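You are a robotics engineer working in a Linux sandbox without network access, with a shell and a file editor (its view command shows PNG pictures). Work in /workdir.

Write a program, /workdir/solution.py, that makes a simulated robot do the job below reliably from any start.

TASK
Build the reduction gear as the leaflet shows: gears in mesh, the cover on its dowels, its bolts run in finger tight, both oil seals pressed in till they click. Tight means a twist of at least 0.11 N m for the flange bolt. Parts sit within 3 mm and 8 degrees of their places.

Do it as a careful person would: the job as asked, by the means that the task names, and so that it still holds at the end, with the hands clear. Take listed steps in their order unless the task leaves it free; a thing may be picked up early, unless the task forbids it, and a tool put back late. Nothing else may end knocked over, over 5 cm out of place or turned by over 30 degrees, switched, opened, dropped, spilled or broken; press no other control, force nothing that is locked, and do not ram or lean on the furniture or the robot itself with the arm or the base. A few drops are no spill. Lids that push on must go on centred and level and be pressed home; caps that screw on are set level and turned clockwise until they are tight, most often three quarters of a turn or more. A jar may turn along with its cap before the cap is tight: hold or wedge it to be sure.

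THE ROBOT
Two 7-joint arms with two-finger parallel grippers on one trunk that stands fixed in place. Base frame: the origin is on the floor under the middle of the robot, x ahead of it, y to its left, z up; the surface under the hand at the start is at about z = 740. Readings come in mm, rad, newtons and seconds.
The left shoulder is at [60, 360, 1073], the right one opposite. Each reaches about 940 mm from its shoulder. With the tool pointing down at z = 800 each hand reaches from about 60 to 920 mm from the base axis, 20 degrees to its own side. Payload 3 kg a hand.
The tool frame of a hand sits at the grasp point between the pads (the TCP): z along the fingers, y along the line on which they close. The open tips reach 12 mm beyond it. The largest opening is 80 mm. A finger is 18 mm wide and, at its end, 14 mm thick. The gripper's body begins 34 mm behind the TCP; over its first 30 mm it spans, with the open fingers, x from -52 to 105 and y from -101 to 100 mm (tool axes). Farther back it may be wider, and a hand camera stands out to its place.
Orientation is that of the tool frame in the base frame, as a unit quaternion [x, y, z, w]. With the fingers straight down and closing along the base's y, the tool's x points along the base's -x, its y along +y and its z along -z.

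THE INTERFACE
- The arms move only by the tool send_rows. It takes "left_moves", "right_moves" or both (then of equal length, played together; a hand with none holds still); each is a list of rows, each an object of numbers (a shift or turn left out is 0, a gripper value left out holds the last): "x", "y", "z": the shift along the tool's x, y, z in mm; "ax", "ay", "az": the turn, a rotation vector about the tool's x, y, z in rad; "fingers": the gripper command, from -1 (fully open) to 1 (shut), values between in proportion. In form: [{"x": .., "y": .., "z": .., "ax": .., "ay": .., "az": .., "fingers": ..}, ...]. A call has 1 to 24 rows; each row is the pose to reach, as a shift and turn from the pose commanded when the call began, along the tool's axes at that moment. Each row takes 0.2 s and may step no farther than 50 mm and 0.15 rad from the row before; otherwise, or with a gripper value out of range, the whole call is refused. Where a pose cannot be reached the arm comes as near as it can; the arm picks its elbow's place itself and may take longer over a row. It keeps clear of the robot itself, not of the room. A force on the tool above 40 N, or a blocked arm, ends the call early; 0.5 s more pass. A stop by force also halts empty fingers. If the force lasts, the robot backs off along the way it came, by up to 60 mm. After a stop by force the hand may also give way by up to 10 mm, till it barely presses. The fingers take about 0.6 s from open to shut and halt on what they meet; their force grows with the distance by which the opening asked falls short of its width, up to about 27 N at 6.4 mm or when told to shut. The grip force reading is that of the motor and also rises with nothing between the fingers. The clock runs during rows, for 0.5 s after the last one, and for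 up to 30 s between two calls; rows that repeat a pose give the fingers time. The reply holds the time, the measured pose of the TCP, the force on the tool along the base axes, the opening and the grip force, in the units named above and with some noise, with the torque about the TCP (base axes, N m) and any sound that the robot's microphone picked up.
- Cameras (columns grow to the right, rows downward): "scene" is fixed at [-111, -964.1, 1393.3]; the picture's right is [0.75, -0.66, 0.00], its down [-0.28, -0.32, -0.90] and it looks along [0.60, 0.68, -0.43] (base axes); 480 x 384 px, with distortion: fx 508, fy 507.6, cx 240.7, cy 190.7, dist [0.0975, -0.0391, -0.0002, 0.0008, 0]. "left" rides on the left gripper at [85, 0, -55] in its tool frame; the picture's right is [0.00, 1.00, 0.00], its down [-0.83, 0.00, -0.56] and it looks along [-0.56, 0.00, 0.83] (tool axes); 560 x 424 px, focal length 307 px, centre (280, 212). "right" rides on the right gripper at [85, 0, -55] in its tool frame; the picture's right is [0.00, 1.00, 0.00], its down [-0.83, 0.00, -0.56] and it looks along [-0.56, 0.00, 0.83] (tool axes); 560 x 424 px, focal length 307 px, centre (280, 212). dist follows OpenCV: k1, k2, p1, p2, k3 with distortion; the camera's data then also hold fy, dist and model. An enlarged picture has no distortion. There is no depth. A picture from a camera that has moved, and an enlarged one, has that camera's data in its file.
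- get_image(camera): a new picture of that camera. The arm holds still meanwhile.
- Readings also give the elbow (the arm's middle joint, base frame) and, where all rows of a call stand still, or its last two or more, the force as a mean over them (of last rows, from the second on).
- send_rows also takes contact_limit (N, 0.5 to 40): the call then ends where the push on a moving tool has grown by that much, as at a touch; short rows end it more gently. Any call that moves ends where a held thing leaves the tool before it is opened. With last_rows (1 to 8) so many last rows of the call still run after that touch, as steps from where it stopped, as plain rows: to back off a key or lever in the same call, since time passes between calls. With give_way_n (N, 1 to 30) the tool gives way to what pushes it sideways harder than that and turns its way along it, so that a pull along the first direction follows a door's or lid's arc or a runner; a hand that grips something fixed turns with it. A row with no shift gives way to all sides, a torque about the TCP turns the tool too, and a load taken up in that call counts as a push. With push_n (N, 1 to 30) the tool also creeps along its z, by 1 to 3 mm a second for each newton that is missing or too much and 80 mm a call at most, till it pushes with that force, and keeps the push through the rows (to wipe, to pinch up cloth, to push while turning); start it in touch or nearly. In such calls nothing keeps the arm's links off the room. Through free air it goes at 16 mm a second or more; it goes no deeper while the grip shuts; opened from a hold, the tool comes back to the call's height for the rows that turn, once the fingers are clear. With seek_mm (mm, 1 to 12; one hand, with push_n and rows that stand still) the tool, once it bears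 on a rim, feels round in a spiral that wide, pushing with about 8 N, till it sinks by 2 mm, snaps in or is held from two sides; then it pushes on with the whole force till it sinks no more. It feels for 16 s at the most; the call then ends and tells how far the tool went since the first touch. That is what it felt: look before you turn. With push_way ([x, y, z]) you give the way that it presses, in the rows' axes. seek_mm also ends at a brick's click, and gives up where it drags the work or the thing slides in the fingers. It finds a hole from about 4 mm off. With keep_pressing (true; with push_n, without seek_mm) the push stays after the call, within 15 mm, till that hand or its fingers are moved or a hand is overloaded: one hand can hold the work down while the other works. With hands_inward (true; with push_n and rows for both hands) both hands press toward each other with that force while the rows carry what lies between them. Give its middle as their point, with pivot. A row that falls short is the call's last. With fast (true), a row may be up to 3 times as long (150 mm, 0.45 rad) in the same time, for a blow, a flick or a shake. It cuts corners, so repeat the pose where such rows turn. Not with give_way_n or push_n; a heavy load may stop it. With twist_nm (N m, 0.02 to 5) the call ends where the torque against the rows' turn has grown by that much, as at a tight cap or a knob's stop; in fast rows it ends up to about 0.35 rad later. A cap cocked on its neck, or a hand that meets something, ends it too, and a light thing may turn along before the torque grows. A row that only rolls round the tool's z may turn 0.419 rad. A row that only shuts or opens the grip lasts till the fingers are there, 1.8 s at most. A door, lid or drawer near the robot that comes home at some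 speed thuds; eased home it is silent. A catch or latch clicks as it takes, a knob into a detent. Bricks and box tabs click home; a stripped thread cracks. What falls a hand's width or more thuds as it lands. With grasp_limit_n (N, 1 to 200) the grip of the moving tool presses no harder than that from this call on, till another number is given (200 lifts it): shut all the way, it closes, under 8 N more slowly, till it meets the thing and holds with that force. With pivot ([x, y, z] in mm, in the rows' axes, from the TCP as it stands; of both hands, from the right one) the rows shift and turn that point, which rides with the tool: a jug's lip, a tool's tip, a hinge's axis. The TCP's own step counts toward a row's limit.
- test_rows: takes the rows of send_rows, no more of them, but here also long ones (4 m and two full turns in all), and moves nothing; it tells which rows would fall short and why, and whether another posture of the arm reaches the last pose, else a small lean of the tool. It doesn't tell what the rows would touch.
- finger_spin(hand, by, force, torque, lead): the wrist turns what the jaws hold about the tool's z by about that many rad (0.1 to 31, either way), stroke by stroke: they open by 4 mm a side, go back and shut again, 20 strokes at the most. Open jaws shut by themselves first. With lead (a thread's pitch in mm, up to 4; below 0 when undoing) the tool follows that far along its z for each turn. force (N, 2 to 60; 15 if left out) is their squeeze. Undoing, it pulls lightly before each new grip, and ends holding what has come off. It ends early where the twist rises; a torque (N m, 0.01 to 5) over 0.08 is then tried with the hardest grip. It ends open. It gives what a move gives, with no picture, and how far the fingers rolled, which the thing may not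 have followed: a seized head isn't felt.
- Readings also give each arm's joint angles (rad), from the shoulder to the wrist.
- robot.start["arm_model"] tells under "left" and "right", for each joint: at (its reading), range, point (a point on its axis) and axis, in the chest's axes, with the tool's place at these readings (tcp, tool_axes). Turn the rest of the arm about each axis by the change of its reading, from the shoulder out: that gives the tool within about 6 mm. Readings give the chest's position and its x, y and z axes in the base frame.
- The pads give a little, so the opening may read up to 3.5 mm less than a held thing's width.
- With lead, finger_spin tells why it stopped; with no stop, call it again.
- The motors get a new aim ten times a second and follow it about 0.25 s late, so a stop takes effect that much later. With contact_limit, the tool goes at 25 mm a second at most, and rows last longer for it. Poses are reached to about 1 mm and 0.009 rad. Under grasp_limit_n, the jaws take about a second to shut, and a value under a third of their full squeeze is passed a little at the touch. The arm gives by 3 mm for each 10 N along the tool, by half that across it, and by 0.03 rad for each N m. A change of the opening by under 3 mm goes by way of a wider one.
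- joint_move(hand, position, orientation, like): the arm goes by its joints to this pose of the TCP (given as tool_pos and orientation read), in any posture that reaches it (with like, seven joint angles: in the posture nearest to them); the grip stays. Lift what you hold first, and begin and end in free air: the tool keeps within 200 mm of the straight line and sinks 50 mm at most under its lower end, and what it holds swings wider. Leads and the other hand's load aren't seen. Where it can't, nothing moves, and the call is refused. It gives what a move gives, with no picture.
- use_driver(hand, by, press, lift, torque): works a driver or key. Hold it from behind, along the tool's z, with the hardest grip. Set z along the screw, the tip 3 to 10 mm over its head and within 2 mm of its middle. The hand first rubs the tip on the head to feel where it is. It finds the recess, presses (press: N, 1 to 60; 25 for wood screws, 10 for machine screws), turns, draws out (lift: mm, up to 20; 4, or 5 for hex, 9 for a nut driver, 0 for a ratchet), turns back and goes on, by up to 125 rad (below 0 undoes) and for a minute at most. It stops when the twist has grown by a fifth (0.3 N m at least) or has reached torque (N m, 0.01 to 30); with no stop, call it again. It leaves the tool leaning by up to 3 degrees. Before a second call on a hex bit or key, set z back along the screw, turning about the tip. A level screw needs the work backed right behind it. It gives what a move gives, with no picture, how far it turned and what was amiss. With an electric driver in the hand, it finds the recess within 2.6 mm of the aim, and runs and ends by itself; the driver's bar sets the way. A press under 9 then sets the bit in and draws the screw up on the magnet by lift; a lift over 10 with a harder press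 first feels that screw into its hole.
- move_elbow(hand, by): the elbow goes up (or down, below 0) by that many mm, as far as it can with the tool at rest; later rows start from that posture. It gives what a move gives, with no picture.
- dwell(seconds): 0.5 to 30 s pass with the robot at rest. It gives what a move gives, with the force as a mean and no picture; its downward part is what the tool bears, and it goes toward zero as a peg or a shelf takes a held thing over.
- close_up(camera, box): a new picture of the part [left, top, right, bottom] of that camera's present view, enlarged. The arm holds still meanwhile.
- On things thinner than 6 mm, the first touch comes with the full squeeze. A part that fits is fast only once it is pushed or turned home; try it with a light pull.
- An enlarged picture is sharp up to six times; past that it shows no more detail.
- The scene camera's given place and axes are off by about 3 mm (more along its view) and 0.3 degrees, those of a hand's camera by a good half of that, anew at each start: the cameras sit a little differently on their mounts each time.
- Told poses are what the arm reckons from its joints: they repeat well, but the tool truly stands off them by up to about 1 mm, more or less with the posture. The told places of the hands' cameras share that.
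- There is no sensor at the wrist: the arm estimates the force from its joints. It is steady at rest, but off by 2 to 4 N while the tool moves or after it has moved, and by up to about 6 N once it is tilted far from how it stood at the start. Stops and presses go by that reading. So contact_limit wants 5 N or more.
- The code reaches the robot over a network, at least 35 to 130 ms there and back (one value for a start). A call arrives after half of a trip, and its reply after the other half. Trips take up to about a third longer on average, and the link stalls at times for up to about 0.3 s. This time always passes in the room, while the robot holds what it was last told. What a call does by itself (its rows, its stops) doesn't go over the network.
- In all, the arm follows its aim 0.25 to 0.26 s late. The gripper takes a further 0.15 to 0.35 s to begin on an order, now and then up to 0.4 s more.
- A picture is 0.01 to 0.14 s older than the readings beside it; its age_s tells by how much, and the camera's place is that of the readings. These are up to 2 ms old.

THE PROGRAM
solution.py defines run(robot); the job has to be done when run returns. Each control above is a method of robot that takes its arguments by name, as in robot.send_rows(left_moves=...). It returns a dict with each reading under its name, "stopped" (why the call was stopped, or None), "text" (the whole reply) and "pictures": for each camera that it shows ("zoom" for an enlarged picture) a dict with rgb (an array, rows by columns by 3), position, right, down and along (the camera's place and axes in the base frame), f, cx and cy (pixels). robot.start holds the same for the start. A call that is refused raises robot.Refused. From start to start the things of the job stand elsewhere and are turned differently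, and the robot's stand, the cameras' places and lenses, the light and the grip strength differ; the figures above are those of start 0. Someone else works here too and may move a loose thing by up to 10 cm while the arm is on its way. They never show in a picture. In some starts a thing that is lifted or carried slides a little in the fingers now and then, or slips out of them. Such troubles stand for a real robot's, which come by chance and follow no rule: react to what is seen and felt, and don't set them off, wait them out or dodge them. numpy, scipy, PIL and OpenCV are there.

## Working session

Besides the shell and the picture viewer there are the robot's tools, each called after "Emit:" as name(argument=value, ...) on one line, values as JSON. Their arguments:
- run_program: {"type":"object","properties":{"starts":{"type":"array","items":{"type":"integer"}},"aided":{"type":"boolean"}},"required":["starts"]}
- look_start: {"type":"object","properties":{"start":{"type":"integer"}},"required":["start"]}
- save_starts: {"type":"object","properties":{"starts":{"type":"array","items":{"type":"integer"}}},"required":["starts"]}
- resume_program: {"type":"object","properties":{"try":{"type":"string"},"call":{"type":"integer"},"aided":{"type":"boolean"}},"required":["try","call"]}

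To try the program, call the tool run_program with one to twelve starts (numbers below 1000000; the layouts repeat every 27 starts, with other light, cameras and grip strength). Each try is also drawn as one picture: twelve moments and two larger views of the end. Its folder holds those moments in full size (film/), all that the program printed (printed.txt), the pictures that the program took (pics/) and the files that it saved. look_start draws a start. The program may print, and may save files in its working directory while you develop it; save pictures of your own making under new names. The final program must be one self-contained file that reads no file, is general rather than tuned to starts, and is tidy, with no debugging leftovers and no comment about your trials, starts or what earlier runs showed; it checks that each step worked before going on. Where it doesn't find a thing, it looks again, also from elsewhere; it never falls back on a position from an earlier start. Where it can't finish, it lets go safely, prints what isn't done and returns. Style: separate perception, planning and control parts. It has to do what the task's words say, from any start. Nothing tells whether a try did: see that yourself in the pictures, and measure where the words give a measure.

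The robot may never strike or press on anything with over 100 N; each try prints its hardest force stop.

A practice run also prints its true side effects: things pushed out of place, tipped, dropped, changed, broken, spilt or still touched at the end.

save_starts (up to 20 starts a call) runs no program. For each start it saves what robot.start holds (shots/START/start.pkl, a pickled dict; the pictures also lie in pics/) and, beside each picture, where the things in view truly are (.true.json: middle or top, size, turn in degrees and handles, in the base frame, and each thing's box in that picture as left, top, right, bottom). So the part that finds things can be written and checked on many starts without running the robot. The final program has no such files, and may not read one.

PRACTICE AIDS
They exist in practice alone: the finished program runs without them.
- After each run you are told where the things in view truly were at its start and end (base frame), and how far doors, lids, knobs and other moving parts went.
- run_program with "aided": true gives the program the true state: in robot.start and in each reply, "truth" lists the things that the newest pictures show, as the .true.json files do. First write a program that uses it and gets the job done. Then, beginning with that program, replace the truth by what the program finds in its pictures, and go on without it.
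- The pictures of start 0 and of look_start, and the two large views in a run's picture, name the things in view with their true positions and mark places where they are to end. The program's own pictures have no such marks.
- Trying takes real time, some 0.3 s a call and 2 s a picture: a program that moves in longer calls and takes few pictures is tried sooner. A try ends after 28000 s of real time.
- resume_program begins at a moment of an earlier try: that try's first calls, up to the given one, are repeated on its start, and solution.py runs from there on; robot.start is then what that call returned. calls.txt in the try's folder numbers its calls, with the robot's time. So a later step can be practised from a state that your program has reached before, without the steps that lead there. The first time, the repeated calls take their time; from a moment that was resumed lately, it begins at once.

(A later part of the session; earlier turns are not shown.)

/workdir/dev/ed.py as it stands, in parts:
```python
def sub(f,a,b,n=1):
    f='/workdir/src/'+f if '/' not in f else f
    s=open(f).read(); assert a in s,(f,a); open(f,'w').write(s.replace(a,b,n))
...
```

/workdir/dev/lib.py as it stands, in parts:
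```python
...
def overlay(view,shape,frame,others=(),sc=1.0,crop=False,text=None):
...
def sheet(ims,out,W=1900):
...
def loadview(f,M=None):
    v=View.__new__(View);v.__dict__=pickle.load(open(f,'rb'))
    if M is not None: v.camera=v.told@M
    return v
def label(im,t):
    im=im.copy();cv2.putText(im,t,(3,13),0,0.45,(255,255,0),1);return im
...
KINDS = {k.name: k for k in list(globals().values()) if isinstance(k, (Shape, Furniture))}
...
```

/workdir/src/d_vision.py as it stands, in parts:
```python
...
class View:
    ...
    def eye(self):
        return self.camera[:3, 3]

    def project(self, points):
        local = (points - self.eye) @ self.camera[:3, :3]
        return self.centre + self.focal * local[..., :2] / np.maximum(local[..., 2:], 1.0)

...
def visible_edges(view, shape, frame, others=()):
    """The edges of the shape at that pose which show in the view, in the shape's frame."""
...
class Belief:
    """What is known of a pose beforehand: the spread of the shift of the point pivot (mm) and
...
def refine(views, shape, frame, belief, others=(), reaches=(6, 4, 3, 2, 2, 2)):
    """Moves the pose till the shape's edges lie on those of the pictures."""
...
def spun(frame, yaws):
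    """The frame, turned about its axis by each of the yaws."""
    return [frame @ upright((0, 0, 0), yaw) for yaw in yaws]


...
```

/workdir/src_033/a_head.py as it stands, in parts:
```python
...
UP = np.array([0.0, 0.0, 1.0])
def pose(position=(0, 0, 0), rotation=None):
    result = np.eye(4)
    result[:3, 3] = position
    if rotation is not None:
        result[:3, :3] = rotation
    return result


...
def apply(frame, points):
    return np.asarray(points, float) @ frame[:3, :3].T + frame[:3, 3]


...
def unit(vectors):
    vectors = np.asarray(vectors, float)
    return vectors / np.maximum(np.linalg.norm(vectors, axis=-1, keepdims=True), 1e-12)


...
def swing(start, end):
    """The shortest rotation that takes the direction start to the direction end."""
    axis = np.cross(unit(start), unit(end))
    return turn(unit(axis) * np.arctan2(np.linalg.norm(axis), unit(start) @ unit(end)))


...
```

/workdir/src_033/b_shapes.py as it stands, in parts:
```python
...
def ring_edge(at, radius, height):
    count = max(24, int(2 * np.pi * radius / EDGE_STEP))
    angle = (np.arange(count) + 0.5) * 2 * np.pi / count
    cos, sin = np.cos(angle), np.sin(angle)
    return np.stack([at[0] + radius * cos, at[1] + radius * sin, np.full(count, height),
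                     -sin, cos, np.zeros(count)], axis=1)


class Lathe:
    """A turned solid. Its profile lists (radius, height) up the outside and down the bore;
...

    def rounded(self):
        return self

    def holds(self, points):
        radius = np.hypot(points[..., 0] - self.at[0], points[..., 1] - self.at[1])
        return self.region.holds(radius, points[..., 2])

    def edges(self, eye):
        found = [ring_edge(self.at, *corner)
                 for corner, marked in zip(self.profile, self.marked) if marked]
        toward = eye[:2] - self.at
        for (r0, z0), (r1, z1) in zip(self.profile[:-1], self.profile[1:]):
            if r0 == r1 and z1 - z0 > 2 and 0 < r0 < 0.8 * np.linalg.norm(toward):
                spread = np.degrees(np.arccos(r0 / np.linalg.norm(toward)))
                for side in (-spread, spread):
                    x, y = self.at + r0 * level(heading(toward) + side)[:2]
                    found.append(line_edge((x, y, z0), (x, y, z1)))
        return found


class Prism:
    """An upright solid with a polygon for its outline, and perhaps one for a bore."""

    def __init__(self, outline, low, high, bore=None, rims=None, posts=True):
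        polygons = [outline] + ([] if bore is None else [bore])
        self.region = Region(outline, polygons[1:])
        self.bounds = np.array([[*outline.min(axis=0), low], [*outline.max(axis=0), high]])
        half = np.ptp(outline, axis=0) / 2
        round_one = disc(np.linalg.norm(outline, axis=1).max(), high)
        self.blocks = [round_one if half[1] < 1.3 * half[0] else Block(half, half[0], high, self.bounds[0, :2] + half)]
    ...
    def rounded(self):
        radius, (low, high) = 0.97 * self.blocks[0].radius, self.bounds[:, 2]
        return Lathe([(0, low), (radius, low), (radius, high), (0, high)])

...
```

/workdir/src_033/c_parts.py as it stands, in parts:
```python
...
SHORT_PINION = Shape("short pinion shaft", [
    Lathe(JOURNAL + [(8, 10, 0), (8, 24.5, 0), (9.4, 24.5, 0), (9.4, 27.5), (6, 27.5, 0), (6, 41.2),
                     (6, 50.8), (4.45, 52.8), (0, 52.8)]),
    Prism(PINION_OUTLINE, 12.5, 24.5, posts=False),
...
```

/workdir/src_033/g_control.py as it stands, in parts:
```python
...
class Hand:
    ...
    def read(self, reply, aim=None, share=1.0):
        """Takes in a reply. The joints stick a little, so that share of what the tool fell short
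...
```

View /workdir/dev/a.png

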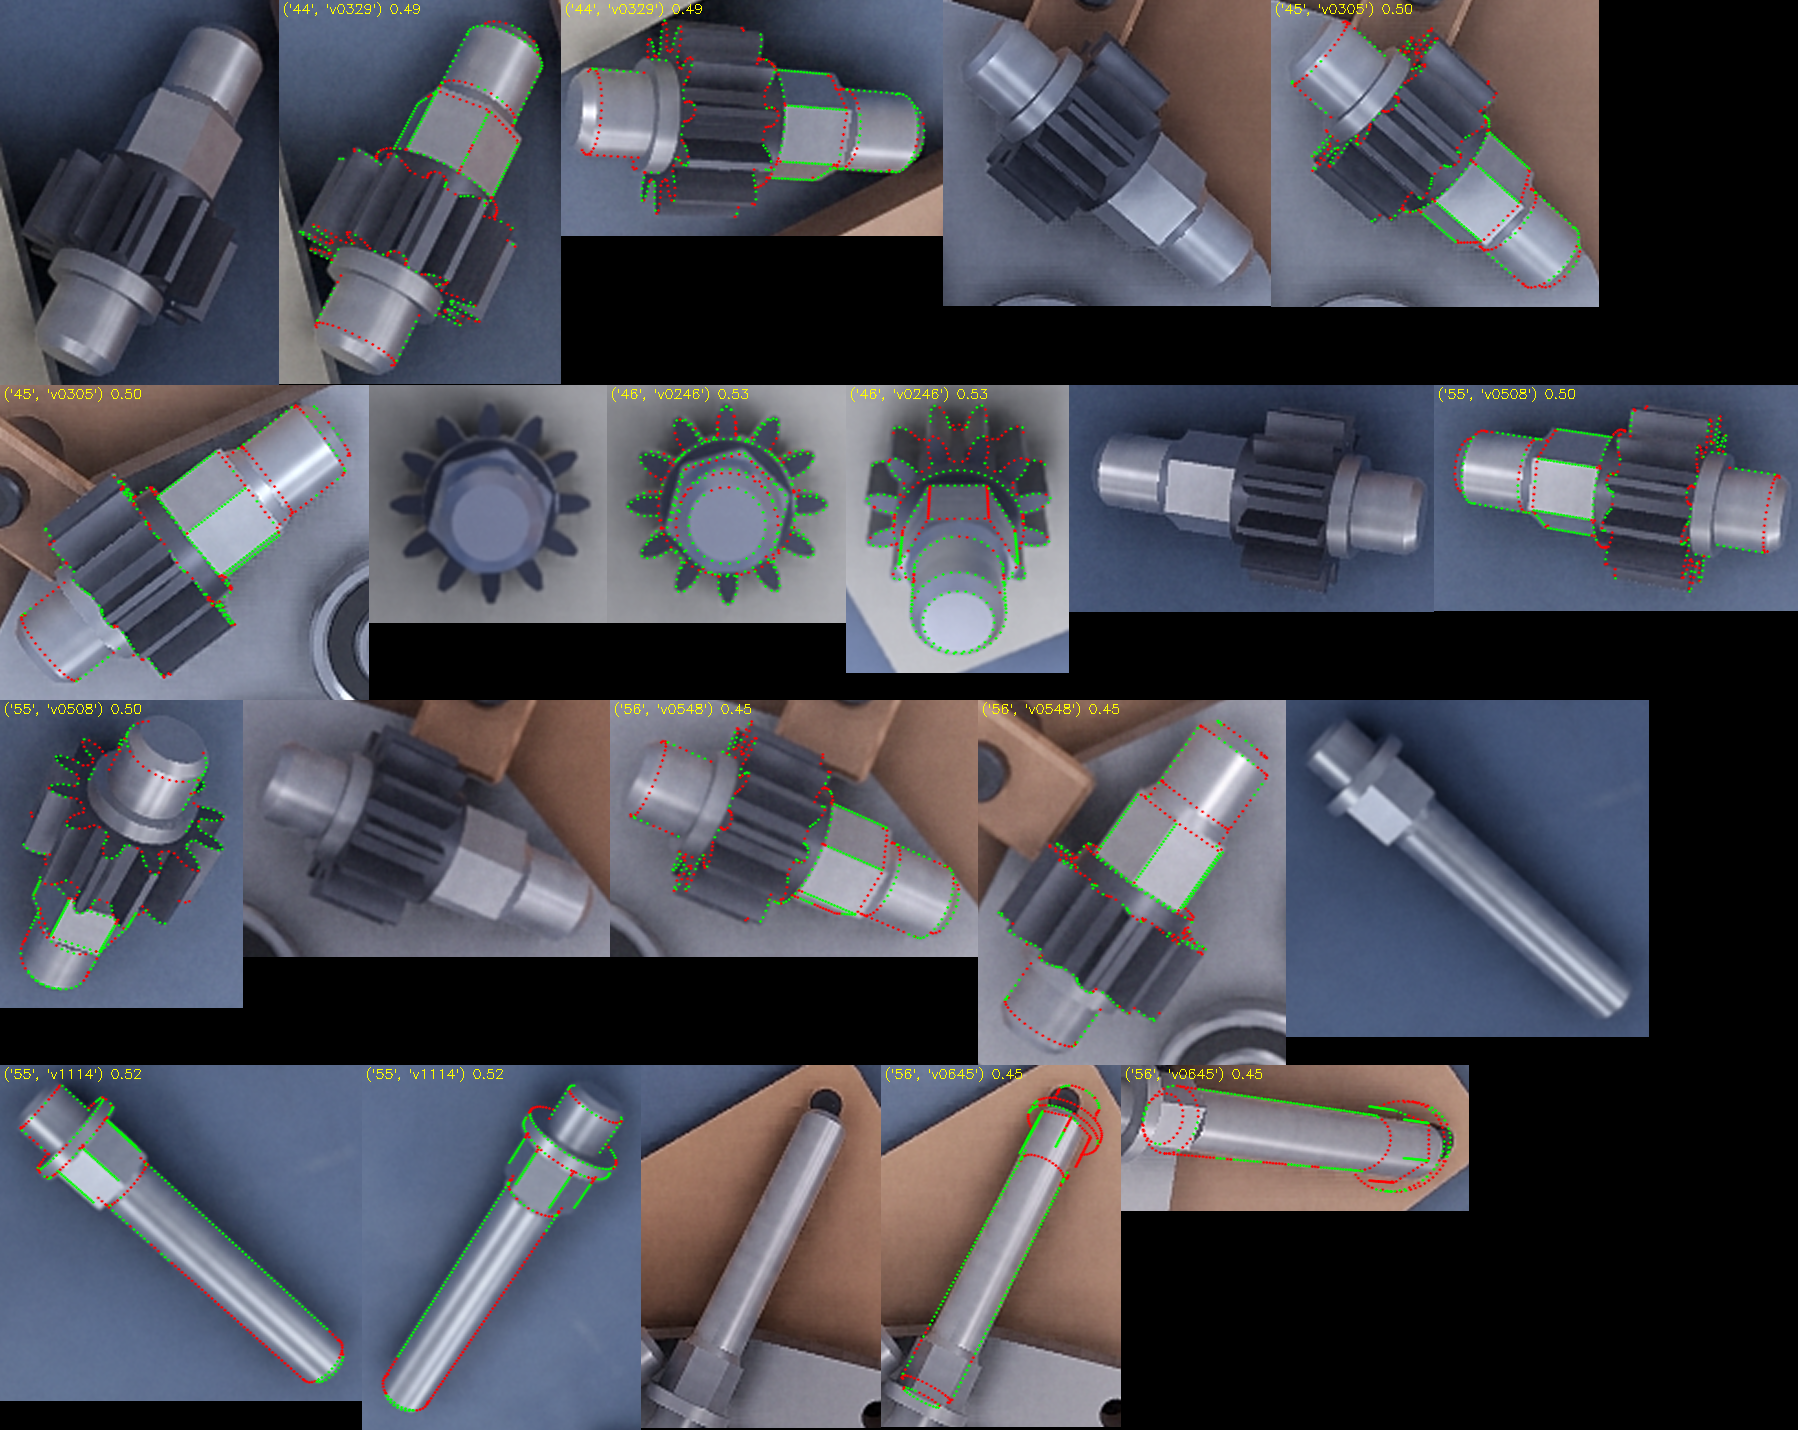

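```bash
cd /workdir; cat dev/ed.py; cp -r src src_034; python - <<'E'
exec(open('dev/ed.py').read())
sub('src/b_shapes.py','''    def rounded(self):
        return self

    def holds(self, points):
        radius = np.hypot''','''    def rounded(self):
        return Outline(self.profile, self.at)

    def holds(self, points):
        radius = np.hypot''')
sub('src/b_shapes.py','''    def edges(self, eye):
        found = [ring_edge(self.at, *corner)
                 for corner, marked in zip(self.profile, self.marked) if marked]
        toward = eye[:2] - self.at
''','''    def rings(self, eye):
        return [ring_edge(self.at, *corner) for corner, marked in zip(self.profile, self.marked) if marked]

    def edges(self, eye):
        found, toward = self.rings(eye), eye[:2] - self.at
''')
sub('src/b_shapes.py','''class Prism:
''','''class Outline(Lathe):
    """A turned solid that shows its rings only where a face turns away from the eye."""

    def rings(self, eye):
        normals = (np.roll(self.profile, -1, axis=0) - self.profile)[:, ::-1] * (1, -1)
        found = []
        for (radius, height), before, after in zip(self.profile, np.roll(normals, 1, axis=0), normals):
            if radius > 0:
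                ring = ring_edge(self.at, radius, height)
                sight = eye - ring[:, :3]
                sight = np.stack([np.sum(sight[:, :2] * unit(ring[:, :2] - self.at), axis=1), sight[:, 2]], axis=1)
                found.append(ring[(sight @ before) * (sight @ after) < 0])
        return found


class Prism:
''')
sub('src/b_shapes.py','return Lathe([(0, low), (radius, low), (radius, high), (0, high)])','return Outline([(0, low), (radius, low), (radius, high), (0, high)])')
sub('src/c_parts.py','JOURNAL + [(8, 10, 0), (8, 24.5, 0), (9.4, 24.5, 0), (9.4, 27.5), (6, 27.5, 0), (6, 41.2),\n                     (6, 50.8), (4.45, 52.8), (0, 52.8)]','JOURNAL + [(9.4, 10, 0), (9.4, 27.5), (6, 27.5, 0), (6, 41.2), (6, 50.8), (4.45, 52.8), (0, 52.8)]')
E
cat > dev/t_true2.py <<'E'
exec(open('/workdir/dev/lib.py').read())
ims=[]
for e in pickle.load(open('/workdir/dev/strays.pkl','rb')):
    if e['score']<0.355 or e['shape']=='bearing': continue
    shape=KINDS[e['shape']];vs=[loadview(f"/workdir/runs/{e['run']}/{e['v']}{a}.pkl") for a in ('a','')]
    R=swing(UP,e['axis']);f=pose(e['mid']-R@shape.middle,R)
    b=Belief(f,(3,)*3,(5,)*3,shape.middle)
    r=refine(vs,shape.rough,f,b)
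    fits=[refine(vs,shape,g,Belief(g,(1,)*3,(2,2,2),shape.middle)) for g in spun(r.frame,range(0,max(1,int(shape.period)),6))]
    t=max(fits,key=lambda f:f.score);print(e['run'][-2:],e['v'][:5],e['shape'][:5],e['score'],'outline %.2f true %.2f'%(r.score,t.score),apply(r.frame,shape.middle).round(1),r.frame[:3,2])
E
python dev/t_true2.py
```

```text
def sub(f,a,b,n=1):
    f='/workdir/src/'+f if '/' not in f else f
    s=open(f).read(); assert a in s,(f,a); open(f,'w').write(s.replace(a,b,n))
def between(f,a,b,new):
    f='/workdir/src/'+f if '/' not in f else f
    s=open(f).read(); i=s.index(a); j=s.index(b,i+1) if b else len(s); open(f,'w').write(s[:i]+new+s[j:])
44 v0194 dowel 0.6 outline 0.69 true 0.59 [668.9 -53.1 744.6] [-0.39  0.89 -0.23]
44 v0218 dowel 0.58 outline 0.66 true 0.57 [652.2   0.2 743.4] [0.99 0.15 0.07]
44 v0329 short 0.39 outline 0.47 true 0.48 [842.1 137.2 752.5] [ 0.7  -0.66 -0.28]
44 v0344 short 0.51 outline 0.55 true 0.57 [841.9 136.  753.6] [ 0.71 -0.65 -0.28]
44 v0505 short 0.37 outline 0.34 true 0.25 [791.   41.4 754.9] [-0.1  -0.24  0.97]
44 v0539 outpu 0.51 outline 0.49 true 0.51 [684.1 228.8 747.2] [-0.24 -0.97 -0.09]
44 v0543 outpu 0.53 outline 0.48 true 0.50 [684.1 229.1 747.7] [-0.25 -0.96 -0.1 ]
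44 v0580 outpu 0.5 outline 0.53 true 0.55 [699.9 270.5 746.7] [-0.25 -0.96 -0.11]
44 v0620 outpu 0.68 outline 0.69 true 0.72 [789.5 -37.9 805.2] [0. 0. 1.]
44 v0625 outpu 0.63 outline 0.63 true 0.67 [789.5 -38.8 804.9] [ 0.01 -0.    1.  ]
44 v0669 sleev 0.68 outline 0.74 true 0.67 [ 866.  -259.7  808.1] [-0.04  0.06  1.  ]
44 v0673 sleev 0.61 outline 0.64 true 0.61 [ 865.7 -259.6  808.6] [-0.04  0.06  1.  ]
45 v0169 dowel 0.73 outline 0.84 true 0.77 [771.3  47.4 778.2] [0.01 0.   1.  ]
45 v0235 dowel 0.7 outline 0.67 true 0.71 [728.6 -51.6 765.2] [ 0. -0.  1.]
45 v0305 short 0.42 outline 0.46 true 0.49 [829.  -34.1 777. ] [-0.27 -0.92 -0.29]
45 v0343 short 0.41 outline 0.44 true 0.50 [829.  -34.  776.8] [-0.27 -0.91 -0.32]
45 v0406 short 0.48 outline 0.50 true 0.22 [790.7  37.9 769.1] [0.03 0.01 1.  ]
45 v0411 short 0.42 outline 0.47 true 0.20 [790.3  39.  769.3] [0.24 0.28 0.93]
45 v0511 short 0.39 outline 0.40 true 0.26 [789.1  40.  753.9] [ 0.11 -0.18  0.98]
45 v0757 outpu 0.5 outline 0.57 true 0.59 [855.5 111.6 756. ] [ 0.48 -0.86  0.17]
45 v0761 outpu 0.48 outline 0.54 true 0.57 [855.4 111.7 757. ] [ 0.48 -0.86  0.18]
45 v0771 outpu 0.48 outline 0.55 true 0.57 [843.8 109.  757.8] [ 0.26 -0.97  0.02]
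45 v0785 outpu 0.47 outline 0.47 true 0.51 [745.7 223.4 748. ] [-0.42 -0.9  -0.11]
45 v0831 sleev 0.53 outline 0.48 true 0.52 [831.2 243.7 776.3] [ 0.92 -0.04  0.39]
45 v0836 sleev 0.37 outline 0.32 true 0.37 [839.9 250.1 749.2] [ 1.   -0.03  0.  ]
45 v0883 sleev 0.53 outline 0.48 true 0.52 [831.1 238.7 776.8] [-0.92  0.04 -0.39]
45 v0912 sleev 0.37 outline 0.36 true 0.37 [840.7 250.2 750.9] [-1.    0.04 -0.03]
45 v0964 sleev 0.36 outline 0.36 true 0.37 [841.4 271.1 751.3] [-1.    0.04 -0.04]
45 v1016 sleev 0.38 outline 0.37 true 0.38 [841.5 271.2 751.7] [-1.    0.04 -0.03]
45 v1072 sleev 0.38 outline 0.29 true 0.38 [838.8 219.2 745.5] [ 1.   -0.04 -0.05]
45 v1091 sleev 0.54 outline 0.50 true 0.54 [844.7 259.3 783.2] [ 0.92 -0.04  0.38]
45 v1143 sleev 0.56 outline 0.52 true 0.57 [844.3 259.8 784.5] [ 0.92 -0.04  0.38]
46 v0197 dowel 0.72 outline 0.75 true 0.72 [734.3 -35.4 762.5] [0. 0. 1.]
46 v0246 short 0.42 outline 0.38 true 0.53 [798.7 186.9 769.1] [-0.01 -0.    1.  ]
46 v0288 short 0.44 outline 0.49 true 0.30 [1005.7  -53.7  759.1] [-0.34  0.24  0.91]
46 v0330 outpu 0.37 outline 0.44 true 0.38 [784.6 266.2 786.8] [0.   0.01 1.  ]
46 v0349 outpu 0.57 outline 0.75 true 0.66 [869.6 -71.4 755. ] [ 0.99 -0.09 -0.12]
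46 v0353 outpu 0.59 outline 0.70 true 0.68 [869.6 -71.2 754.9] [ 0.99 -0.09 -0.11]
46 v0370 outpu 0.49 outline 0.55 true 0.56 [609.8 -45.1 748.5] [-0.59 -0.8  -0.07]
46 v0410 outpu 0.62 outline 0.65 true 0.68 [789.1 -38.8 803.5] [0. 0. 1.]
46 v0415 outpu 0.58 outline 0.61 true 0.61 [789.3 -38.  803.3] [ 0.01 -0.    1.  ]
46 v0461 sleev 0.58 outline 0.63 true 0.59 [ 787.7 -425.5  746.8] [ 0. -0.  1.]
46 v0467 sleev 0.63 outline 0.70 true 0.63 [ 787.5 -425.4  746.1] [-0. -0.  1.]
54 v0172 dowel 0.7 outline 0.74 true 0.69 [777.9  41.1 783.2] [0.01 0.01 1.  ]
54 v0232 dowel 0.52 outline 0.55 true 0.49 [ 719.5 -170.   747.1] [-1.   -0.07  0.01]
54 v0256 dowel 0.55 outline 0.62 true 0.53 [ 746.1 -180.1  745.7] [-0.26  0.96 -0.11]
54 v0312 dowel 0.56 outline 0.67 true 0.51 [655.2 -90.4 742.3] [ 0.9   0.44 -0.06]
54 v0426 dowel 0.49 outline 0.56 true 0.49 [626.7 -17.8 744.3] [-0.89 -0.46 -0.  ]
54 v0445 dowel 0.39 outline 0.45 true 0.39 [654.6  -0.  747.1] [-0.83 -0.35 -0.42]
54 v0511 short 0.37 outline 0.34 true 0.56 [800.6  36.  796.1] [0.01 0.   1.  ]
54 v0568 short 0.36 outline 0.36 true 0.40 [944.7 113.5 809.7] [ 0.92 -0.24  0.3 ]
55 v0148 dowel 0.66 outline 0.71 true 0.68 [754.9  41.  777.3] [ 0.   -0.01  1.  ]
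55 v0204 dowel 0.36 outline 0.42 true 0.37 [ 617.  -117.4  755.3] [-0.06 -0.93 -0.37]
55 v0210 dowel 0.54 outline 0.65 true 0.55 [723.3 -24.7 753.5] [-0.42 -0.91 -0.03]
55 v0251 dowel 0.36 outline 0.36 true 0.34 [726.3 -30.8 762.7] [-0.57 -0.33 -0.75]
55 v0489 short 0.47 outline 0.52 true 0.50 [829.9  74.1 763.3] [ 0.5   0.79 -0.36]
55 v0493 short 0.43 outline 0.47 true 0.45 [830.   74.1 763.4] [ 0.49  0.78 -0.39]
55 v0508 short 0.38 outline 0.41 true 0.50 [649.2  50.2 750.1] [-0.44  0.87 -0.23]
55 v0524 short 0.4 outline 0.43 true 0.51 [649.7  50.  750.6] [-0.44  0.86 -0.24]
55 v1094 outpu 0.51 outline 0.59 true 0.58 [786.8  -9.3 777.2] [-0.09 -1.   -0.05]
55 v1098 outpu 0.52 outline 0.62 true 0.59 [787.3  -9.2 777.7] [-0.09 -0.99 -0.05]
55 v1114 outpu 0.44 outline 0.49 true 0.52 [653.7 134.7 746.5] [-0.91 -0.41 -0.06]
55 v1137 outpu 0.44 outline 0.50 true 0.52 [654.3 134.5 747. ] [-0.91 -0.41 -0.06]
55 v1155 outpu 0.46 outline 0.41 true 0.47 [700.3 179.5 749.1] [-0.69 -0.72 -0.03]
55 v1205 outpu 0.62 outline 0.65 true 0.67 [790.  -38.6 802.4] [0. 0. 1.]
55 v1210 outpu 0.66 outline 0.68 true 0.65 [788.9 -37.2 803.9] [ 0.01 -0.01  1.  ]
55 v1256 sleev 0.66 outline 0.68 true 0.64 [ 688.5 -216.9  746.7] [ 0.01 -0.    1.  ]
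55 v1262 sleev 0.72 outline 0.71 true 0.69 [ 688.8 -216.8  747. ] [ 0.01 -0.    1.  ]
56 v0229 dowel 0.59 outline 0.69 true 0.59 [729.5 -42.1 758.2] [0.89 0.46 0.  ]
56 v0254 dowel 0.6 outline 0.73 true 0.61 [656.  -45.3 743. ] [-0.89 -0.45 -0.06]
56 v0514 short 0.37 outline 0.43 true 0.46 [826.4 -22.3 776.2] [ 0.02 -0.96 -0.29]
56 v0548 short 0.38 outline 0.43 true 0.45 [826.6 -22.2 775.7] [ 0.02 -0.96 -0.27]
56 v0645 outpu 0.4 outline 0.49 true 0.45 [842.  -83.6 761.8] [-0.49  0.77  0.41]
56 v0664 outpu 0.39 outline 0.49 true 0.39 [847.  -90.4 760.1] [-0.54  0.77  0.35]
56 v0756 outpu 0.56 outline 0.67 true 0.62 [835.1 -73.1 766. ] [ 0.54 -0.81 -0.23]
56 v0773 outpu 0.56 outline 0.54 true 0.53 [609.2 -45.3 746.1] [-0.44 -0.89 -0.11]
56 v0821 sleev 0.58 outline 0.67 true 0.58 [ 827.9 -425.4  746.7] [ 0. -0.  1.]
56 v0827 sleev 0.61 outline 0.75 true 0.61 [ 828.  -425.6  746.6] [-0. -0.  1.]
```

```bash
cd /workdir; cat > dev/t_w.py <<'E'
exec(open('/workdir/dev/lib.py').read())
S={(e['run'][-2:],e['v'][:5]):e for e in pickle.load(open('/workdir/dev/strays.pkl','rb'))}
ims=[]
for key in [('44','v0194'),('54','v0256'),('55','v0508'),('56','v0548'),('55','v1155'),('55','v0210')]:
    e=S[key];shape=KINDS[e['shape']];vs=[loadview(f"/workdir/runs/{e['run']}/{e['v']}{a}.pkl") for a in ('a','')]
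    R=swing(UP,e['axis']);f=pose(e['mid']-R@shape.middle,R)
    for v in vs[1:]:
        u=v.project(apply(f,visible_edges(v,shape,f)[0]));a=np.maximum(u.min(0)-15,0).astype(int);b=(u.max(0)+15).astype(int)
        L=np.log(cv2.GaussianBlur(v.rgb.astype(np.float32),(0,0),0.8)+5);w=np.clip(128+(L[...,0]-L[...,2]+0.2)*250,0,255).astype(np.uint8)
        s=300/max(b-a)
        for im in (overlay(v,shape.rough,f),v.rgb,np.dstack([w]*3)):
            ims.append(label(cv2.resize(im[a[1]:b[1],a[0]:b[0]],None,fx=s,fy=s,interpolation=cv2.INTER_CUBIC),str(key)))
sheet(ims,'/workdir/dev/a.png',1810)
E
python dev/t_w.py
```

```text
(no output)
```

View /workdir/dev/a.png

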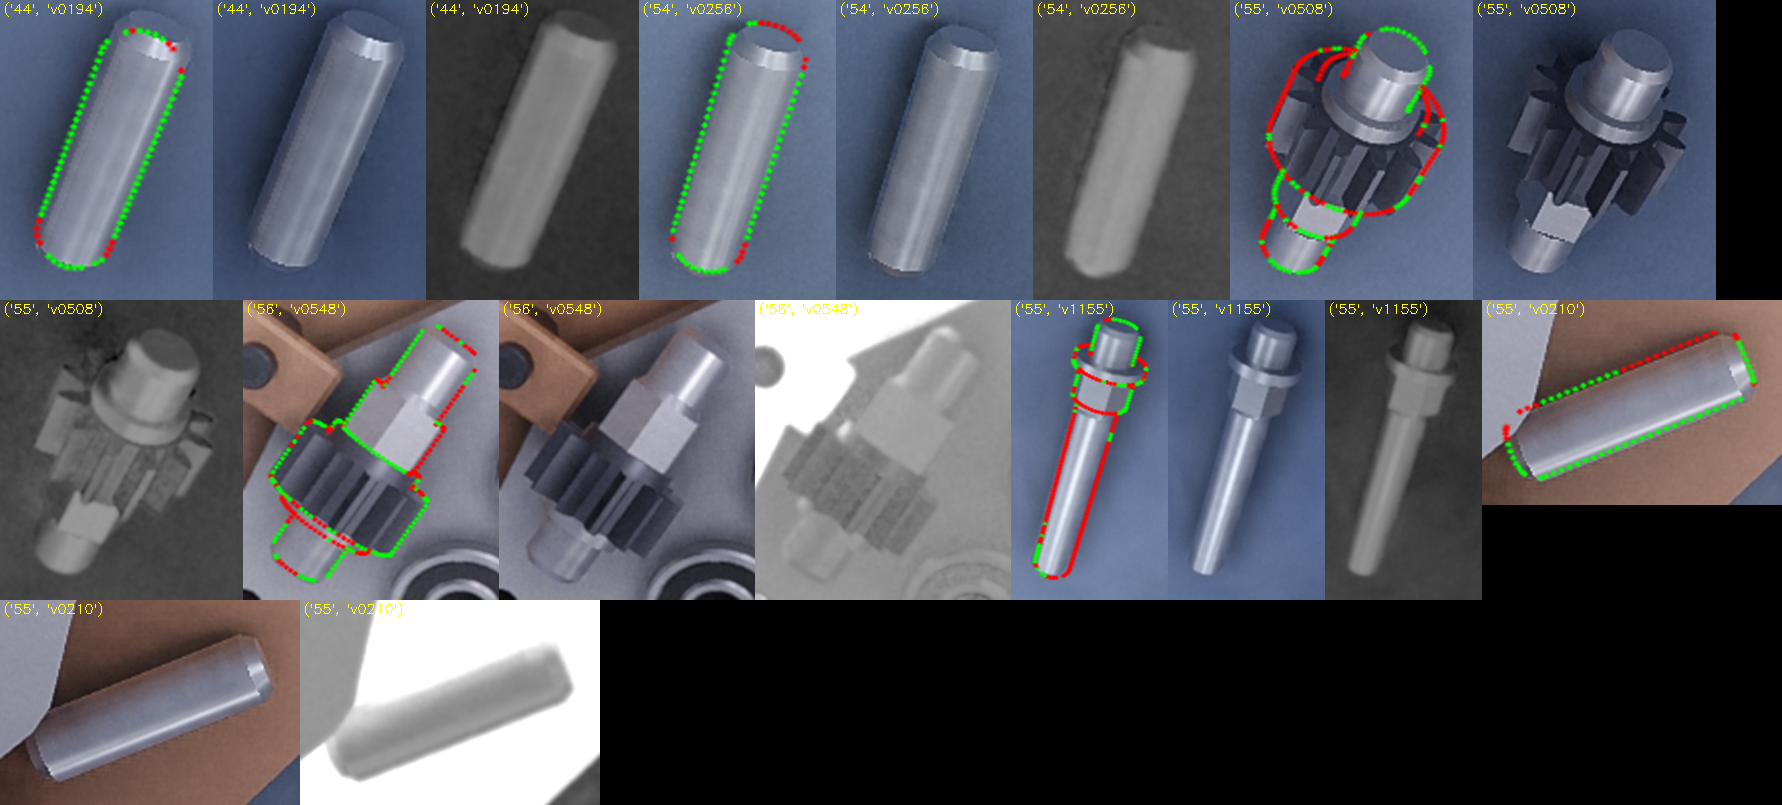

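```bash
cd /workdir; cat > dev/t_true3.py <<'E'
exec(open('/workdir/dev/lib.py').read())
S={(e['run'][-2:],e['v'][:5]):e for e in pickle.load(open('/workdir/dev/strays.pkl','rb'))}
T=[('44','v0194'),('44','v0218'),('54','v0232'),('54','v0256'),('54','v0312'),('54','v0426'),('56','v0254'),('55','v0210'),('45','v0169'),('44','v0539'),('44','v0580'),('45','v0785'),('46','v0370'),('55','v1114'),('55','v1155'),('56','v0773'),('55','v1094'),('44','v0329'),('55','v0508'),('45','v0305'),('56','v0514'),('46','v0246'),('54','v0511')]
F=[('44','v0505'),('45','v0406'),('46','v0288'),('46','v0330'),('54','v0568'),('55','v0204'),('56','v0645'),('45','v0836')]
def slopes(view,w,G):
    tones=(255*(view.rgb/255.0)**0.7).astype(np.float32)
    L=np.log(view.rgb.astype(np.float32)+5)
    smooth=cv2.GaussianBlur(np.dstack([w*tones,G*(L[...,0]-L[...,2])]),(0,0),1.1)
    dx,dy=(cv2.Sobel(smooth,cv2.CV_32F,*o,scale=0.125) for o in ((1,0),(0,1)))
    view._slopes={1.1:np.stack([(a*b).sum(axis=2)/3 for a,b in ((dx,dx),(dx,dy),(dy,dy))],axis=-1)};view._maps={}
D={k:[loadview(f"/workdir/runs/{S[k]['run']}/{S[k]['v']}{a}.pkl") for a in ('a','')] for k in T+F}
for w,G in ((1,0),(1,150),(0.6,200),(0.4,250),(0.6,350)):
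    ro,tr,zs,ts=[],[],[],[]
    for k in T+F:
        e=S[k];shape=KINDS[e['shape']];vs=D[k]
        for v in vs: slopes(v,w,G)
        R=swing(UP,e['axis']);f=pose(e['mid']-R@shape.middle,R)
        r=refine(vs,shape.rough,f,Belief(f,(5,)*3,(10,)*3,shape.middle))
        t=max((refine(vs,shape,g,Belief(g,(.5,)*3,(1,1,1),shape.middle),reaches=(3,2,2)) for g in spun(r.frame,range(0,max(1,int(shape.period)),6))),key=lambda f:f.score)
        ro.append(r.score);tr.append(t.score);zs.append(apply(r.frame,shape.middle)[2]-740);ts.append(r.frame[2,2])
    p=lambda x:' '.join(f'{100*a:.0f}' for a in x)
    print(w,G,'\n out ',p(ro[:len(T)]),'|',p(ro[len(T):]),'\n true',p(tr[:len(T)]),'|',p(tr[len(T):]),'\n z',np.round(zs[:7],1),np.round(zs[9:16],1),np.round(zs[17:19],1),'\n tilt',np.round(ts[:7],2),np.round(ts[9:16],2))
E
python dev/t_true3.py
```

```text
1 0 
 out  70 67 57 64 67 56 75 68 84 57 56 50 55 56 50 64 59 46 41 45 43 39 34 | 34 50 49 45 35 42 50 32 
 true 60 51 49 53 49 48 60 54 77 51 55 50 56 47 46 53 58 48 48 49 46 52 56 | 24 19 30 37 38 37 45 38 
 z [4.7 3.5 6.9 6.  2.3 4.3 3. ] [7.7 7.1 9.  8.8 4.9 8.5 6.7] [12.5 10.1] 
 tilt [-0.23  0.07  0.01 -0.12 -0.06 -0.   -0.06] [-0.08 -0.1  -0.09 -0.07 -0.06 -0.04 -0.1 ]
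1 150 
 out  73 72 58 64 68 56 79 82 84 57 56 51 57 56 51 64 59 47 42 48 43 39 34 | 34 49 49 44 35 42 53 32 
 true 61 56 50 50 50 48 62 66 77 51 55 51 56 49 45 53 58 50 49 50 46 56 57 | 23 19 30 37 39 37 46 39 
 z [4.7 3.6 7.  5.9 2.2 4.3 3.1] [7.7 7.2 8.7 8.8 5.4 8.5 6.8] [12.4 10.1] 
 tilt [-0.23  0.06  0.   -0.12 -0.06 -0.   -0.06] [-0.09 -0.1  -0.1  -0.07 -0.06 -0.04 -0.1 ]
0.6 200 
 out  76 76 56 61 66 49 75 84 80 54 53 51 57 55 49 62 56 40 42 46 40 37 32 | 31 48 48 43 34 41 51 32 
 true 61 63 48 45 47 44 62 68 72 49 53 52 55 50 44 54 54 49 49 48 43 56 55 | 23 18 29 36 38 36 44 39 
 z [6.5 3.9 7.  5.8 2.3 4.4 3.2] [7.7 7.3 9.  8.8 5.9 8.5 7.5] [12.6 10. ] 
 tilt [-0.24  0.02  0.   -0.1  -0.04  0.   -0.05] [-0.09 -0.1  -0.09 -0.07 -0.07 -0.05 -0.07]
0.4 250 
 out  76 78 54 36 69 46 77 83 75 53 55 54 60 58 50 65 51 36 42 44 38 35 31 | 30 51 45 42 33 41 49 31 
 true 62 65 47 39 47 40 61 66 67 50 53 54 56 54 46 58 49 48 49 47 41 54 52 | 22 21 26 36 35 35 42 37 
 z [6.4 4.  7.  4.9 2.3 4.4 3.2] [7.7 7.5 9.6 9.  6.5 8.4 7.6] [12.7 10.2] 
 tilt [-0.23  0.02 -0.   -0.02 -0.04  0.01 -0.05] [-0.09 -0.1  -0.08 -0.07 -0.06 -0.05 -0.07]
0.6 350 
 out  78 81 57 36 69 50 78 84 80 55 57 55 61 59 50 67 55 38 44 47 42 37 33 | 32 52 48 45 34 42 51 32 
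 true 64 68 49 42 49 43 64 67 72 52 55 55 57 55 47 60 54 51 51 50 45 58 55 | 23 21 27 38 37 36 44 38 
 z [6.4 4.  7.  6.1 2.2 4.4 3.3] [7.8 7.5 9.5 8.9 6.5 8.5 7.6] [12.7 10.2] 
 tilt [-0.23  0.02 -0.   -0.1  -0.05  0.01 -0.05] [-0.08 -0.1  -0.08 -0.07 -0.06 -0.05 -0.07]
```

```bash
cd /workdir; grep -n -A22 "v0344_43 stray" runs/034_start44/log.txt | cut -c1-200; grep -A16 "v0493_61 stray" runs/034_start55/log.txt | cut -c1-200; grep -A14 "v1114_143 stray" runs/034_start55/log.txt | cut -c1-200
```

```text
153:  v0344_43 stray short pinion shaft 0.51 [ 33.51 152.98  -3.31] yaw 64.2 tilt [ 40.68 -37.06]
154-     middle [842.1  137.31 752.77] axis [ 0.7  -0.65 -0.28]
155-  v0349_44 stray short pinion shaft 0.42 [ 33.89 154.32  -4.07] yaw 56.7 tilt [ 40.38 -37.39]
156-  plan left short pinion shaft strain 74.8 lean 115 pick -43 place -43 DETOUR to [590.64 242.95 753.79]
157-  351 lower err [-0.45  0.02 -0.19] F [-1.2  1.4  0.3]
158-  352 lower err [-0.35 -0.08 -0.09] F [-1.1  1.3  1. ]
159-  353 gap 0 -> 26.7 gf 44.3 F [-1.   1.1  1.1]
160-  356 lower err [-0.03  0.39 23.98] F [-2.5 -0.7 -0.4] j [-0.38  0.62  0.43  2.32 -0.72 -0.08 -3.23] bend -14
161-  357 gap 31.0 -> 30.8 gf 0.0 F [-2.7 -0.8  0.6]
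162-     middle [600.8  231.22 767.66] axis [0.05 0.1  0.99]
163-  v0362_45 stray short pinion shaft 0.29 [-190.13  228.1   -22.76] yaw 2.9 tilt [2.73 5.9 ]
164-middle shaft: the short pinion shaft is gone
165-  363 gap 80.0 -> 79.9 gf 0.0 F [-2.   1.2  0.3]
166-  search0374 left guesses 2 2 s [592. 244. 754.] | [592. 218. 754.]
167-     middle [600.72 233.67 766.4 ] axis [0. 0. 1.]
168-  v0378_46 stray short pinion shaft 0.32 [-188.96  233.27  -24.19] yaw -0.7 tilt [0. 0.]
169-     middle [601.24 232.57 766.4 ] axis [-0.  0.  1.]
170-  v0382_47 stray short pinion shaft 0.32 [-188.44  232.16  -24.19] yaw -5.2 tilt [-0.  0.]
171-     middle [600.56 233.15 766.4 ] axis [-0. -0.  1.]
172-  v0386_48 stray short pinion shaft 0.33 [-189.12  232.75  -24.19] yaw 2.6 tilt [-0. -0.]
173-  v0397_49 best cover 0.80 [  70.62 -237.45  -23.36] yaw 21.9 tilt [-0.07  0.03]
174-  search0397 right guesses 1 3 s [ 512. -370.  754.]
175-     middle [ 516.24 -355.06  764.88] axis [-1.   -0.    0.02]
  v0493_61 stray short pinion shaft 0.43 [27.04 53.42  9.93] yaw -47.8 tilt [28.09 44.73]
  plan left short pinion shaft strain 87.4 lean 128 pick 62 place 118 DETOUR to [667.33  21.65 753.79]
  495 lower err [ 0.03  0.1  -0.16] F [ 0.5 -0.6  0.5]
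  496 lower err [ 0.13 -0.1  -0.26] F [1.4 0.5 0.6]
  497 gap 0 -> 11.2 gf 26.8 F [1.4 0.7 0.8]
  501 lower err [-0.2   0.21  0.32] F [0.3 0.4 2.5] j [ 1.08  1.3  -0.82  1.13  0.35  1.45 -0.6 ] bend 84
  502 gap 16.0 -> 16.1 gf 0.0 F [-0.1 -0.1  1.5]
     middle [649.54  49.98 750.92] axis [-0.44  0.86 -0.24]
  v0508_62 stray short pinion shaft 0.38 [-128.69   26.98   -6.52] yaw 35.4 tilt [-25.52  49.37]
middle shaft: the short pinion shaft is gone
  509 gap 80.0 -> 80.1 gf 0.0 F [-0.3  0.6  1.4]
  v0520_63 best cover 0.81 [  81.31 -264.13  -23.48] yaw -3.9 tilt [-0.02 -0.01]
  search0520 right guesses 5 2 s [650.  44. 754.] | [654.  32. 754.] | [722. -28. 775.] | [726. -24. 764.] | [726. -22. 764.]
     middle [649.92  49.77 751.22] axis [-0.44  0.86 -0.24]
  v0524_64 stray short pinion shaft 0.40 [-128.31   26.78   -6.17] yaw 36.1 tilt [-25.49  49.36]
     middle [649.78  49.76 749.83] axis [-0.44  0.88 -0.18]
  v0528_65 stray short pinion shaft 0.37 [-128.54   26.33   -9.16] yaw 33.6 tilt [-25.32  50.3 ]
  v1114_143 stray output shaft 0.44 [-96.13 152.78 -14.99] yaw -65.3 tilt [-52.05 -23.82]
  plan left output shaft strain 29.5 lean -40 pick 25 place 88 
  1116 lower err [-0.39 -0.02  0.21] F [-0.9 -1.9  2.2] j [ 1.54  1.26 -0.96  2.16  0.06 -0.1  -1.63] bend 46
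  1117 lower err [-0.19 -0.42  0.11] F [ 0.2 -1.5  1.5] j [ 1.54  1.28 -0.96  2.15  0.06 -0.1  -1.63] bend 46
  1118 gap 0 -> 11.2 gf 27.2 F [ 0.2 -1.6  1.5]
output shaft: the output shaft slipped out of the fingers
  1120 gap 20 -> 20.0 gf 0.1 F [-0.5 -2.7  0.1]
  straighten [ 1.73  0.92 -1.24  2.31  0.02  0.05 -1.9 ] [-0.17  0.18  0.09  2.23 -0.05  0.64 -2.92]
  search1133 left guesses 4 1 s [664. 150. 750.] | [658. 132. 750.] | [658. 134. 750.] | [660. 142. 750.]
     middle [654.63 134.57 747.43] axis [-0.91 -0.42 -0.04]
  v1137_144 stray output shaft 0.44 [-95.55 152.62 -14.48] yaw -71.5 tilt [-52.02 -23.88]
     middle [654.83 134.63 747.78] axis [-0.91 -0.42 -0.04]
  v1141_145 stray output shaft 0.43 [-95.37 152.71 -14.2 ] yaw -72.4 tilt [-52.01 -23.91]
  plan left output shaft strain 23.7 lean -86 pick 25 place 45 DETOUR to [731.23 210.85 750.  ]
  1143 lower err [-0.01 -0.15  0.31] F [-0.6 -1.2  1. ]
```

```bash
cd /workdir; cat dev/t_lying.py; cat dev/t_plan.py | head -40; cat dev/build.sh
```

```text
from t_plan import *
rng=np.random.default_rng(int(sys.argv[1]))
for n in range(int(sys.argv[2])):
    st=rng.integers(20);i=[3,4,5,6,9,10,15,16,17][n%9];seat=SEATS[i]
    B,things=layout(st);job=Job.__new__(Job);job.things=things;job.base=B;job.fitted={}
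    for s in SEATS[:i]:
        job.things.remove(job.loose(s.shape)[0]);job.note_fitted(s,0)
    p=job.loose(seat.shape)[0];job.things.remove(p)
    sc=Scene(job.things)
    while True:
        at=p.foot+rng.uniform(0,.9)*(B[:3,3]-p.foot)+rng.normal(0,45,3);at[2]=TABLE
        h=rng.uniform(-180,180)
        f=seat.shape.resting(at,pose(rotation=swing(UP,level(h))))
        if sc.clearance(apply(f,part_points(seat.shape)),5,table=False)>=0.5 and at[0]>550: break
    part=Thing(seat.shape,f,stray=True);job.things.append(part);out=[]
    for k in range(4):
        t=time.time();m=job.plan(seat,[part]);t=time.time()-t
        if m is None: out.append(f'FAIL({t:.0f}s)');break
        if m.grip is None: out.append(f'SHOVE {m.strain:.0f} {(m.target-m.part.frame)[:2,3].round()}({t:.0f}s)');m.part.frame=m.target;continue
        pl=m.target@inverse(m.part.frame)@m.pick
        out.append(f"{'L' if m.sign>0 else 'R'}{m.strain:.0f} pick az{azimuth_of(m.pick,m.sign):.0f} lean{lean_of(m.pick):.0f} b{wrist_bend(m.pick,m.sign):.0f} place az{azimuth_of(pl,m.sign):.0f} lean{lean_of(pl):.0f} b{wrist_bend(pl,m.sign):.0f}"+(f' [detour {m.part.kind.name} ->{m.target[:2,3].round()}]' if m.detour else '')+(f'({t:.0f}s)' if t>2 else ''))
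        if not m.detour: break
        m.part.frame=m.target
    print(st,seat.name,at[:2].round(),round(h),' | '.join(out),flush=True)
from lib import *
import time
NAMES={'shaft bearing':BEARING,'large gear':GEAR,'spacer sleeve':SLEEVE,'gear cover':COVER}
def alltruth(st):
    out=[]
    for c in ('scene','left','right'):
        for t in json.load(open(f'/workdir/shots/{st}/pics/000_{c}.true.json'))['things']:
            if not any(t['name']==o['name'] and t['centre']==o['centre'] for o in out): out.append(t)
    return out
def layout(st):
    B=upright((790,0,764));T=alltruth(st)
    things=[Thing(MOUNT,B),Thing(FIXTURE,upright((790,-5,740))),Thing(LEAFLET,upright((900,50,740)))]
    by=lambda n:[np.array(t['centre']) for t in T if t['name']==n]
    for t in T:
        s=NAMES.get(t['name'],SEAL if 'seal' in t['name'] else None)
        if s is COVER:
            y=t['yaw']+90; things.append(Thing(s,upright(np.array([*t['centre'][:2],740])+about_z(y)@(0,5,0),y)))
        elif s: things.append(Thing(s,upright((*t['centre'][:2],740),t['yaw'])))
    def rack(R,c,yaw):
        f=upright((*c[:2],740),yaw);things.append(Thing(R,f))
        things.extend(Thing(s,f@pose((0,y,RACK_FLOOR)),R) for s,y in R.slots)
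    rack(SHAFT_RACK,by('output shaft')[0],heading(by('long pinion shaft')[0]-by('short pinion shaft')[0])-90)
    d=by('dowel pin');rack(DOWEL_RACK,np.mean(d,0),heading(d[0]-d[-1])-90)
    b=by('flange bolt');y=[t['yaw'] for t in T if t['name']=='flange bolt'][0]+90
    rack(BOLT_RACK,np.mean(b,0) if len(b)==3 else b[0]-48*level(y+90),y)
    return B,things
def simulate(B,things,fitted=None,only=None,say=print):
    job=Job.__new__(Job);job.things=things;job.base=B;job.fitted=fitted or {};out=[]
    for i,seat in enumerate(SEATS):
        if seat.name in job.fitted: continue
        if only is not None and i>only: break
        if not job.loose(seat.shape): out.append(f'{i}:none');job.note_fitted(seat,0);continue
        for k in range(5):
            t=time.time();m=job.plan(seat,job.loose(seat.shape));t=time.time()-t
            if m is None: out.append(f'{i}:FAIL({t:.0f}s)');job.things.remove(job.loose(seat.shape)[0]);job.note_fitted(seat,0);break
            out.append(f"{i}:{'L' if m.sign>0 else 'R'}{m.strain:.0f}"+(f'[detour {m.part.kind.name} {m.part.foot[:2].round()}->{m.target[:2,3].round()} lean {m.grip.lean}]' if m.detour else '')+(f'({t:.0f}s)' if t>2 else ''))
            job.things.remove(m.part)
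            if m.detour: job.things.append(Thing(m.part.kind,m.target))
            else: job.note_fitted(seat,yaw_of(m.target));break
    return ' '.join(out)
#!/bin/bash
# build.sh [experiment.py]
cd /workdir
if [ -z "$1" ]; then cat src/[a-y]_*.py > solution.py; else cat src/[a-y]_*.py dev/hook.py "$@" > solution.py; fi
python -c "import ast;ast.parse(open('solution.py').read())" && wc -l solution.py
```

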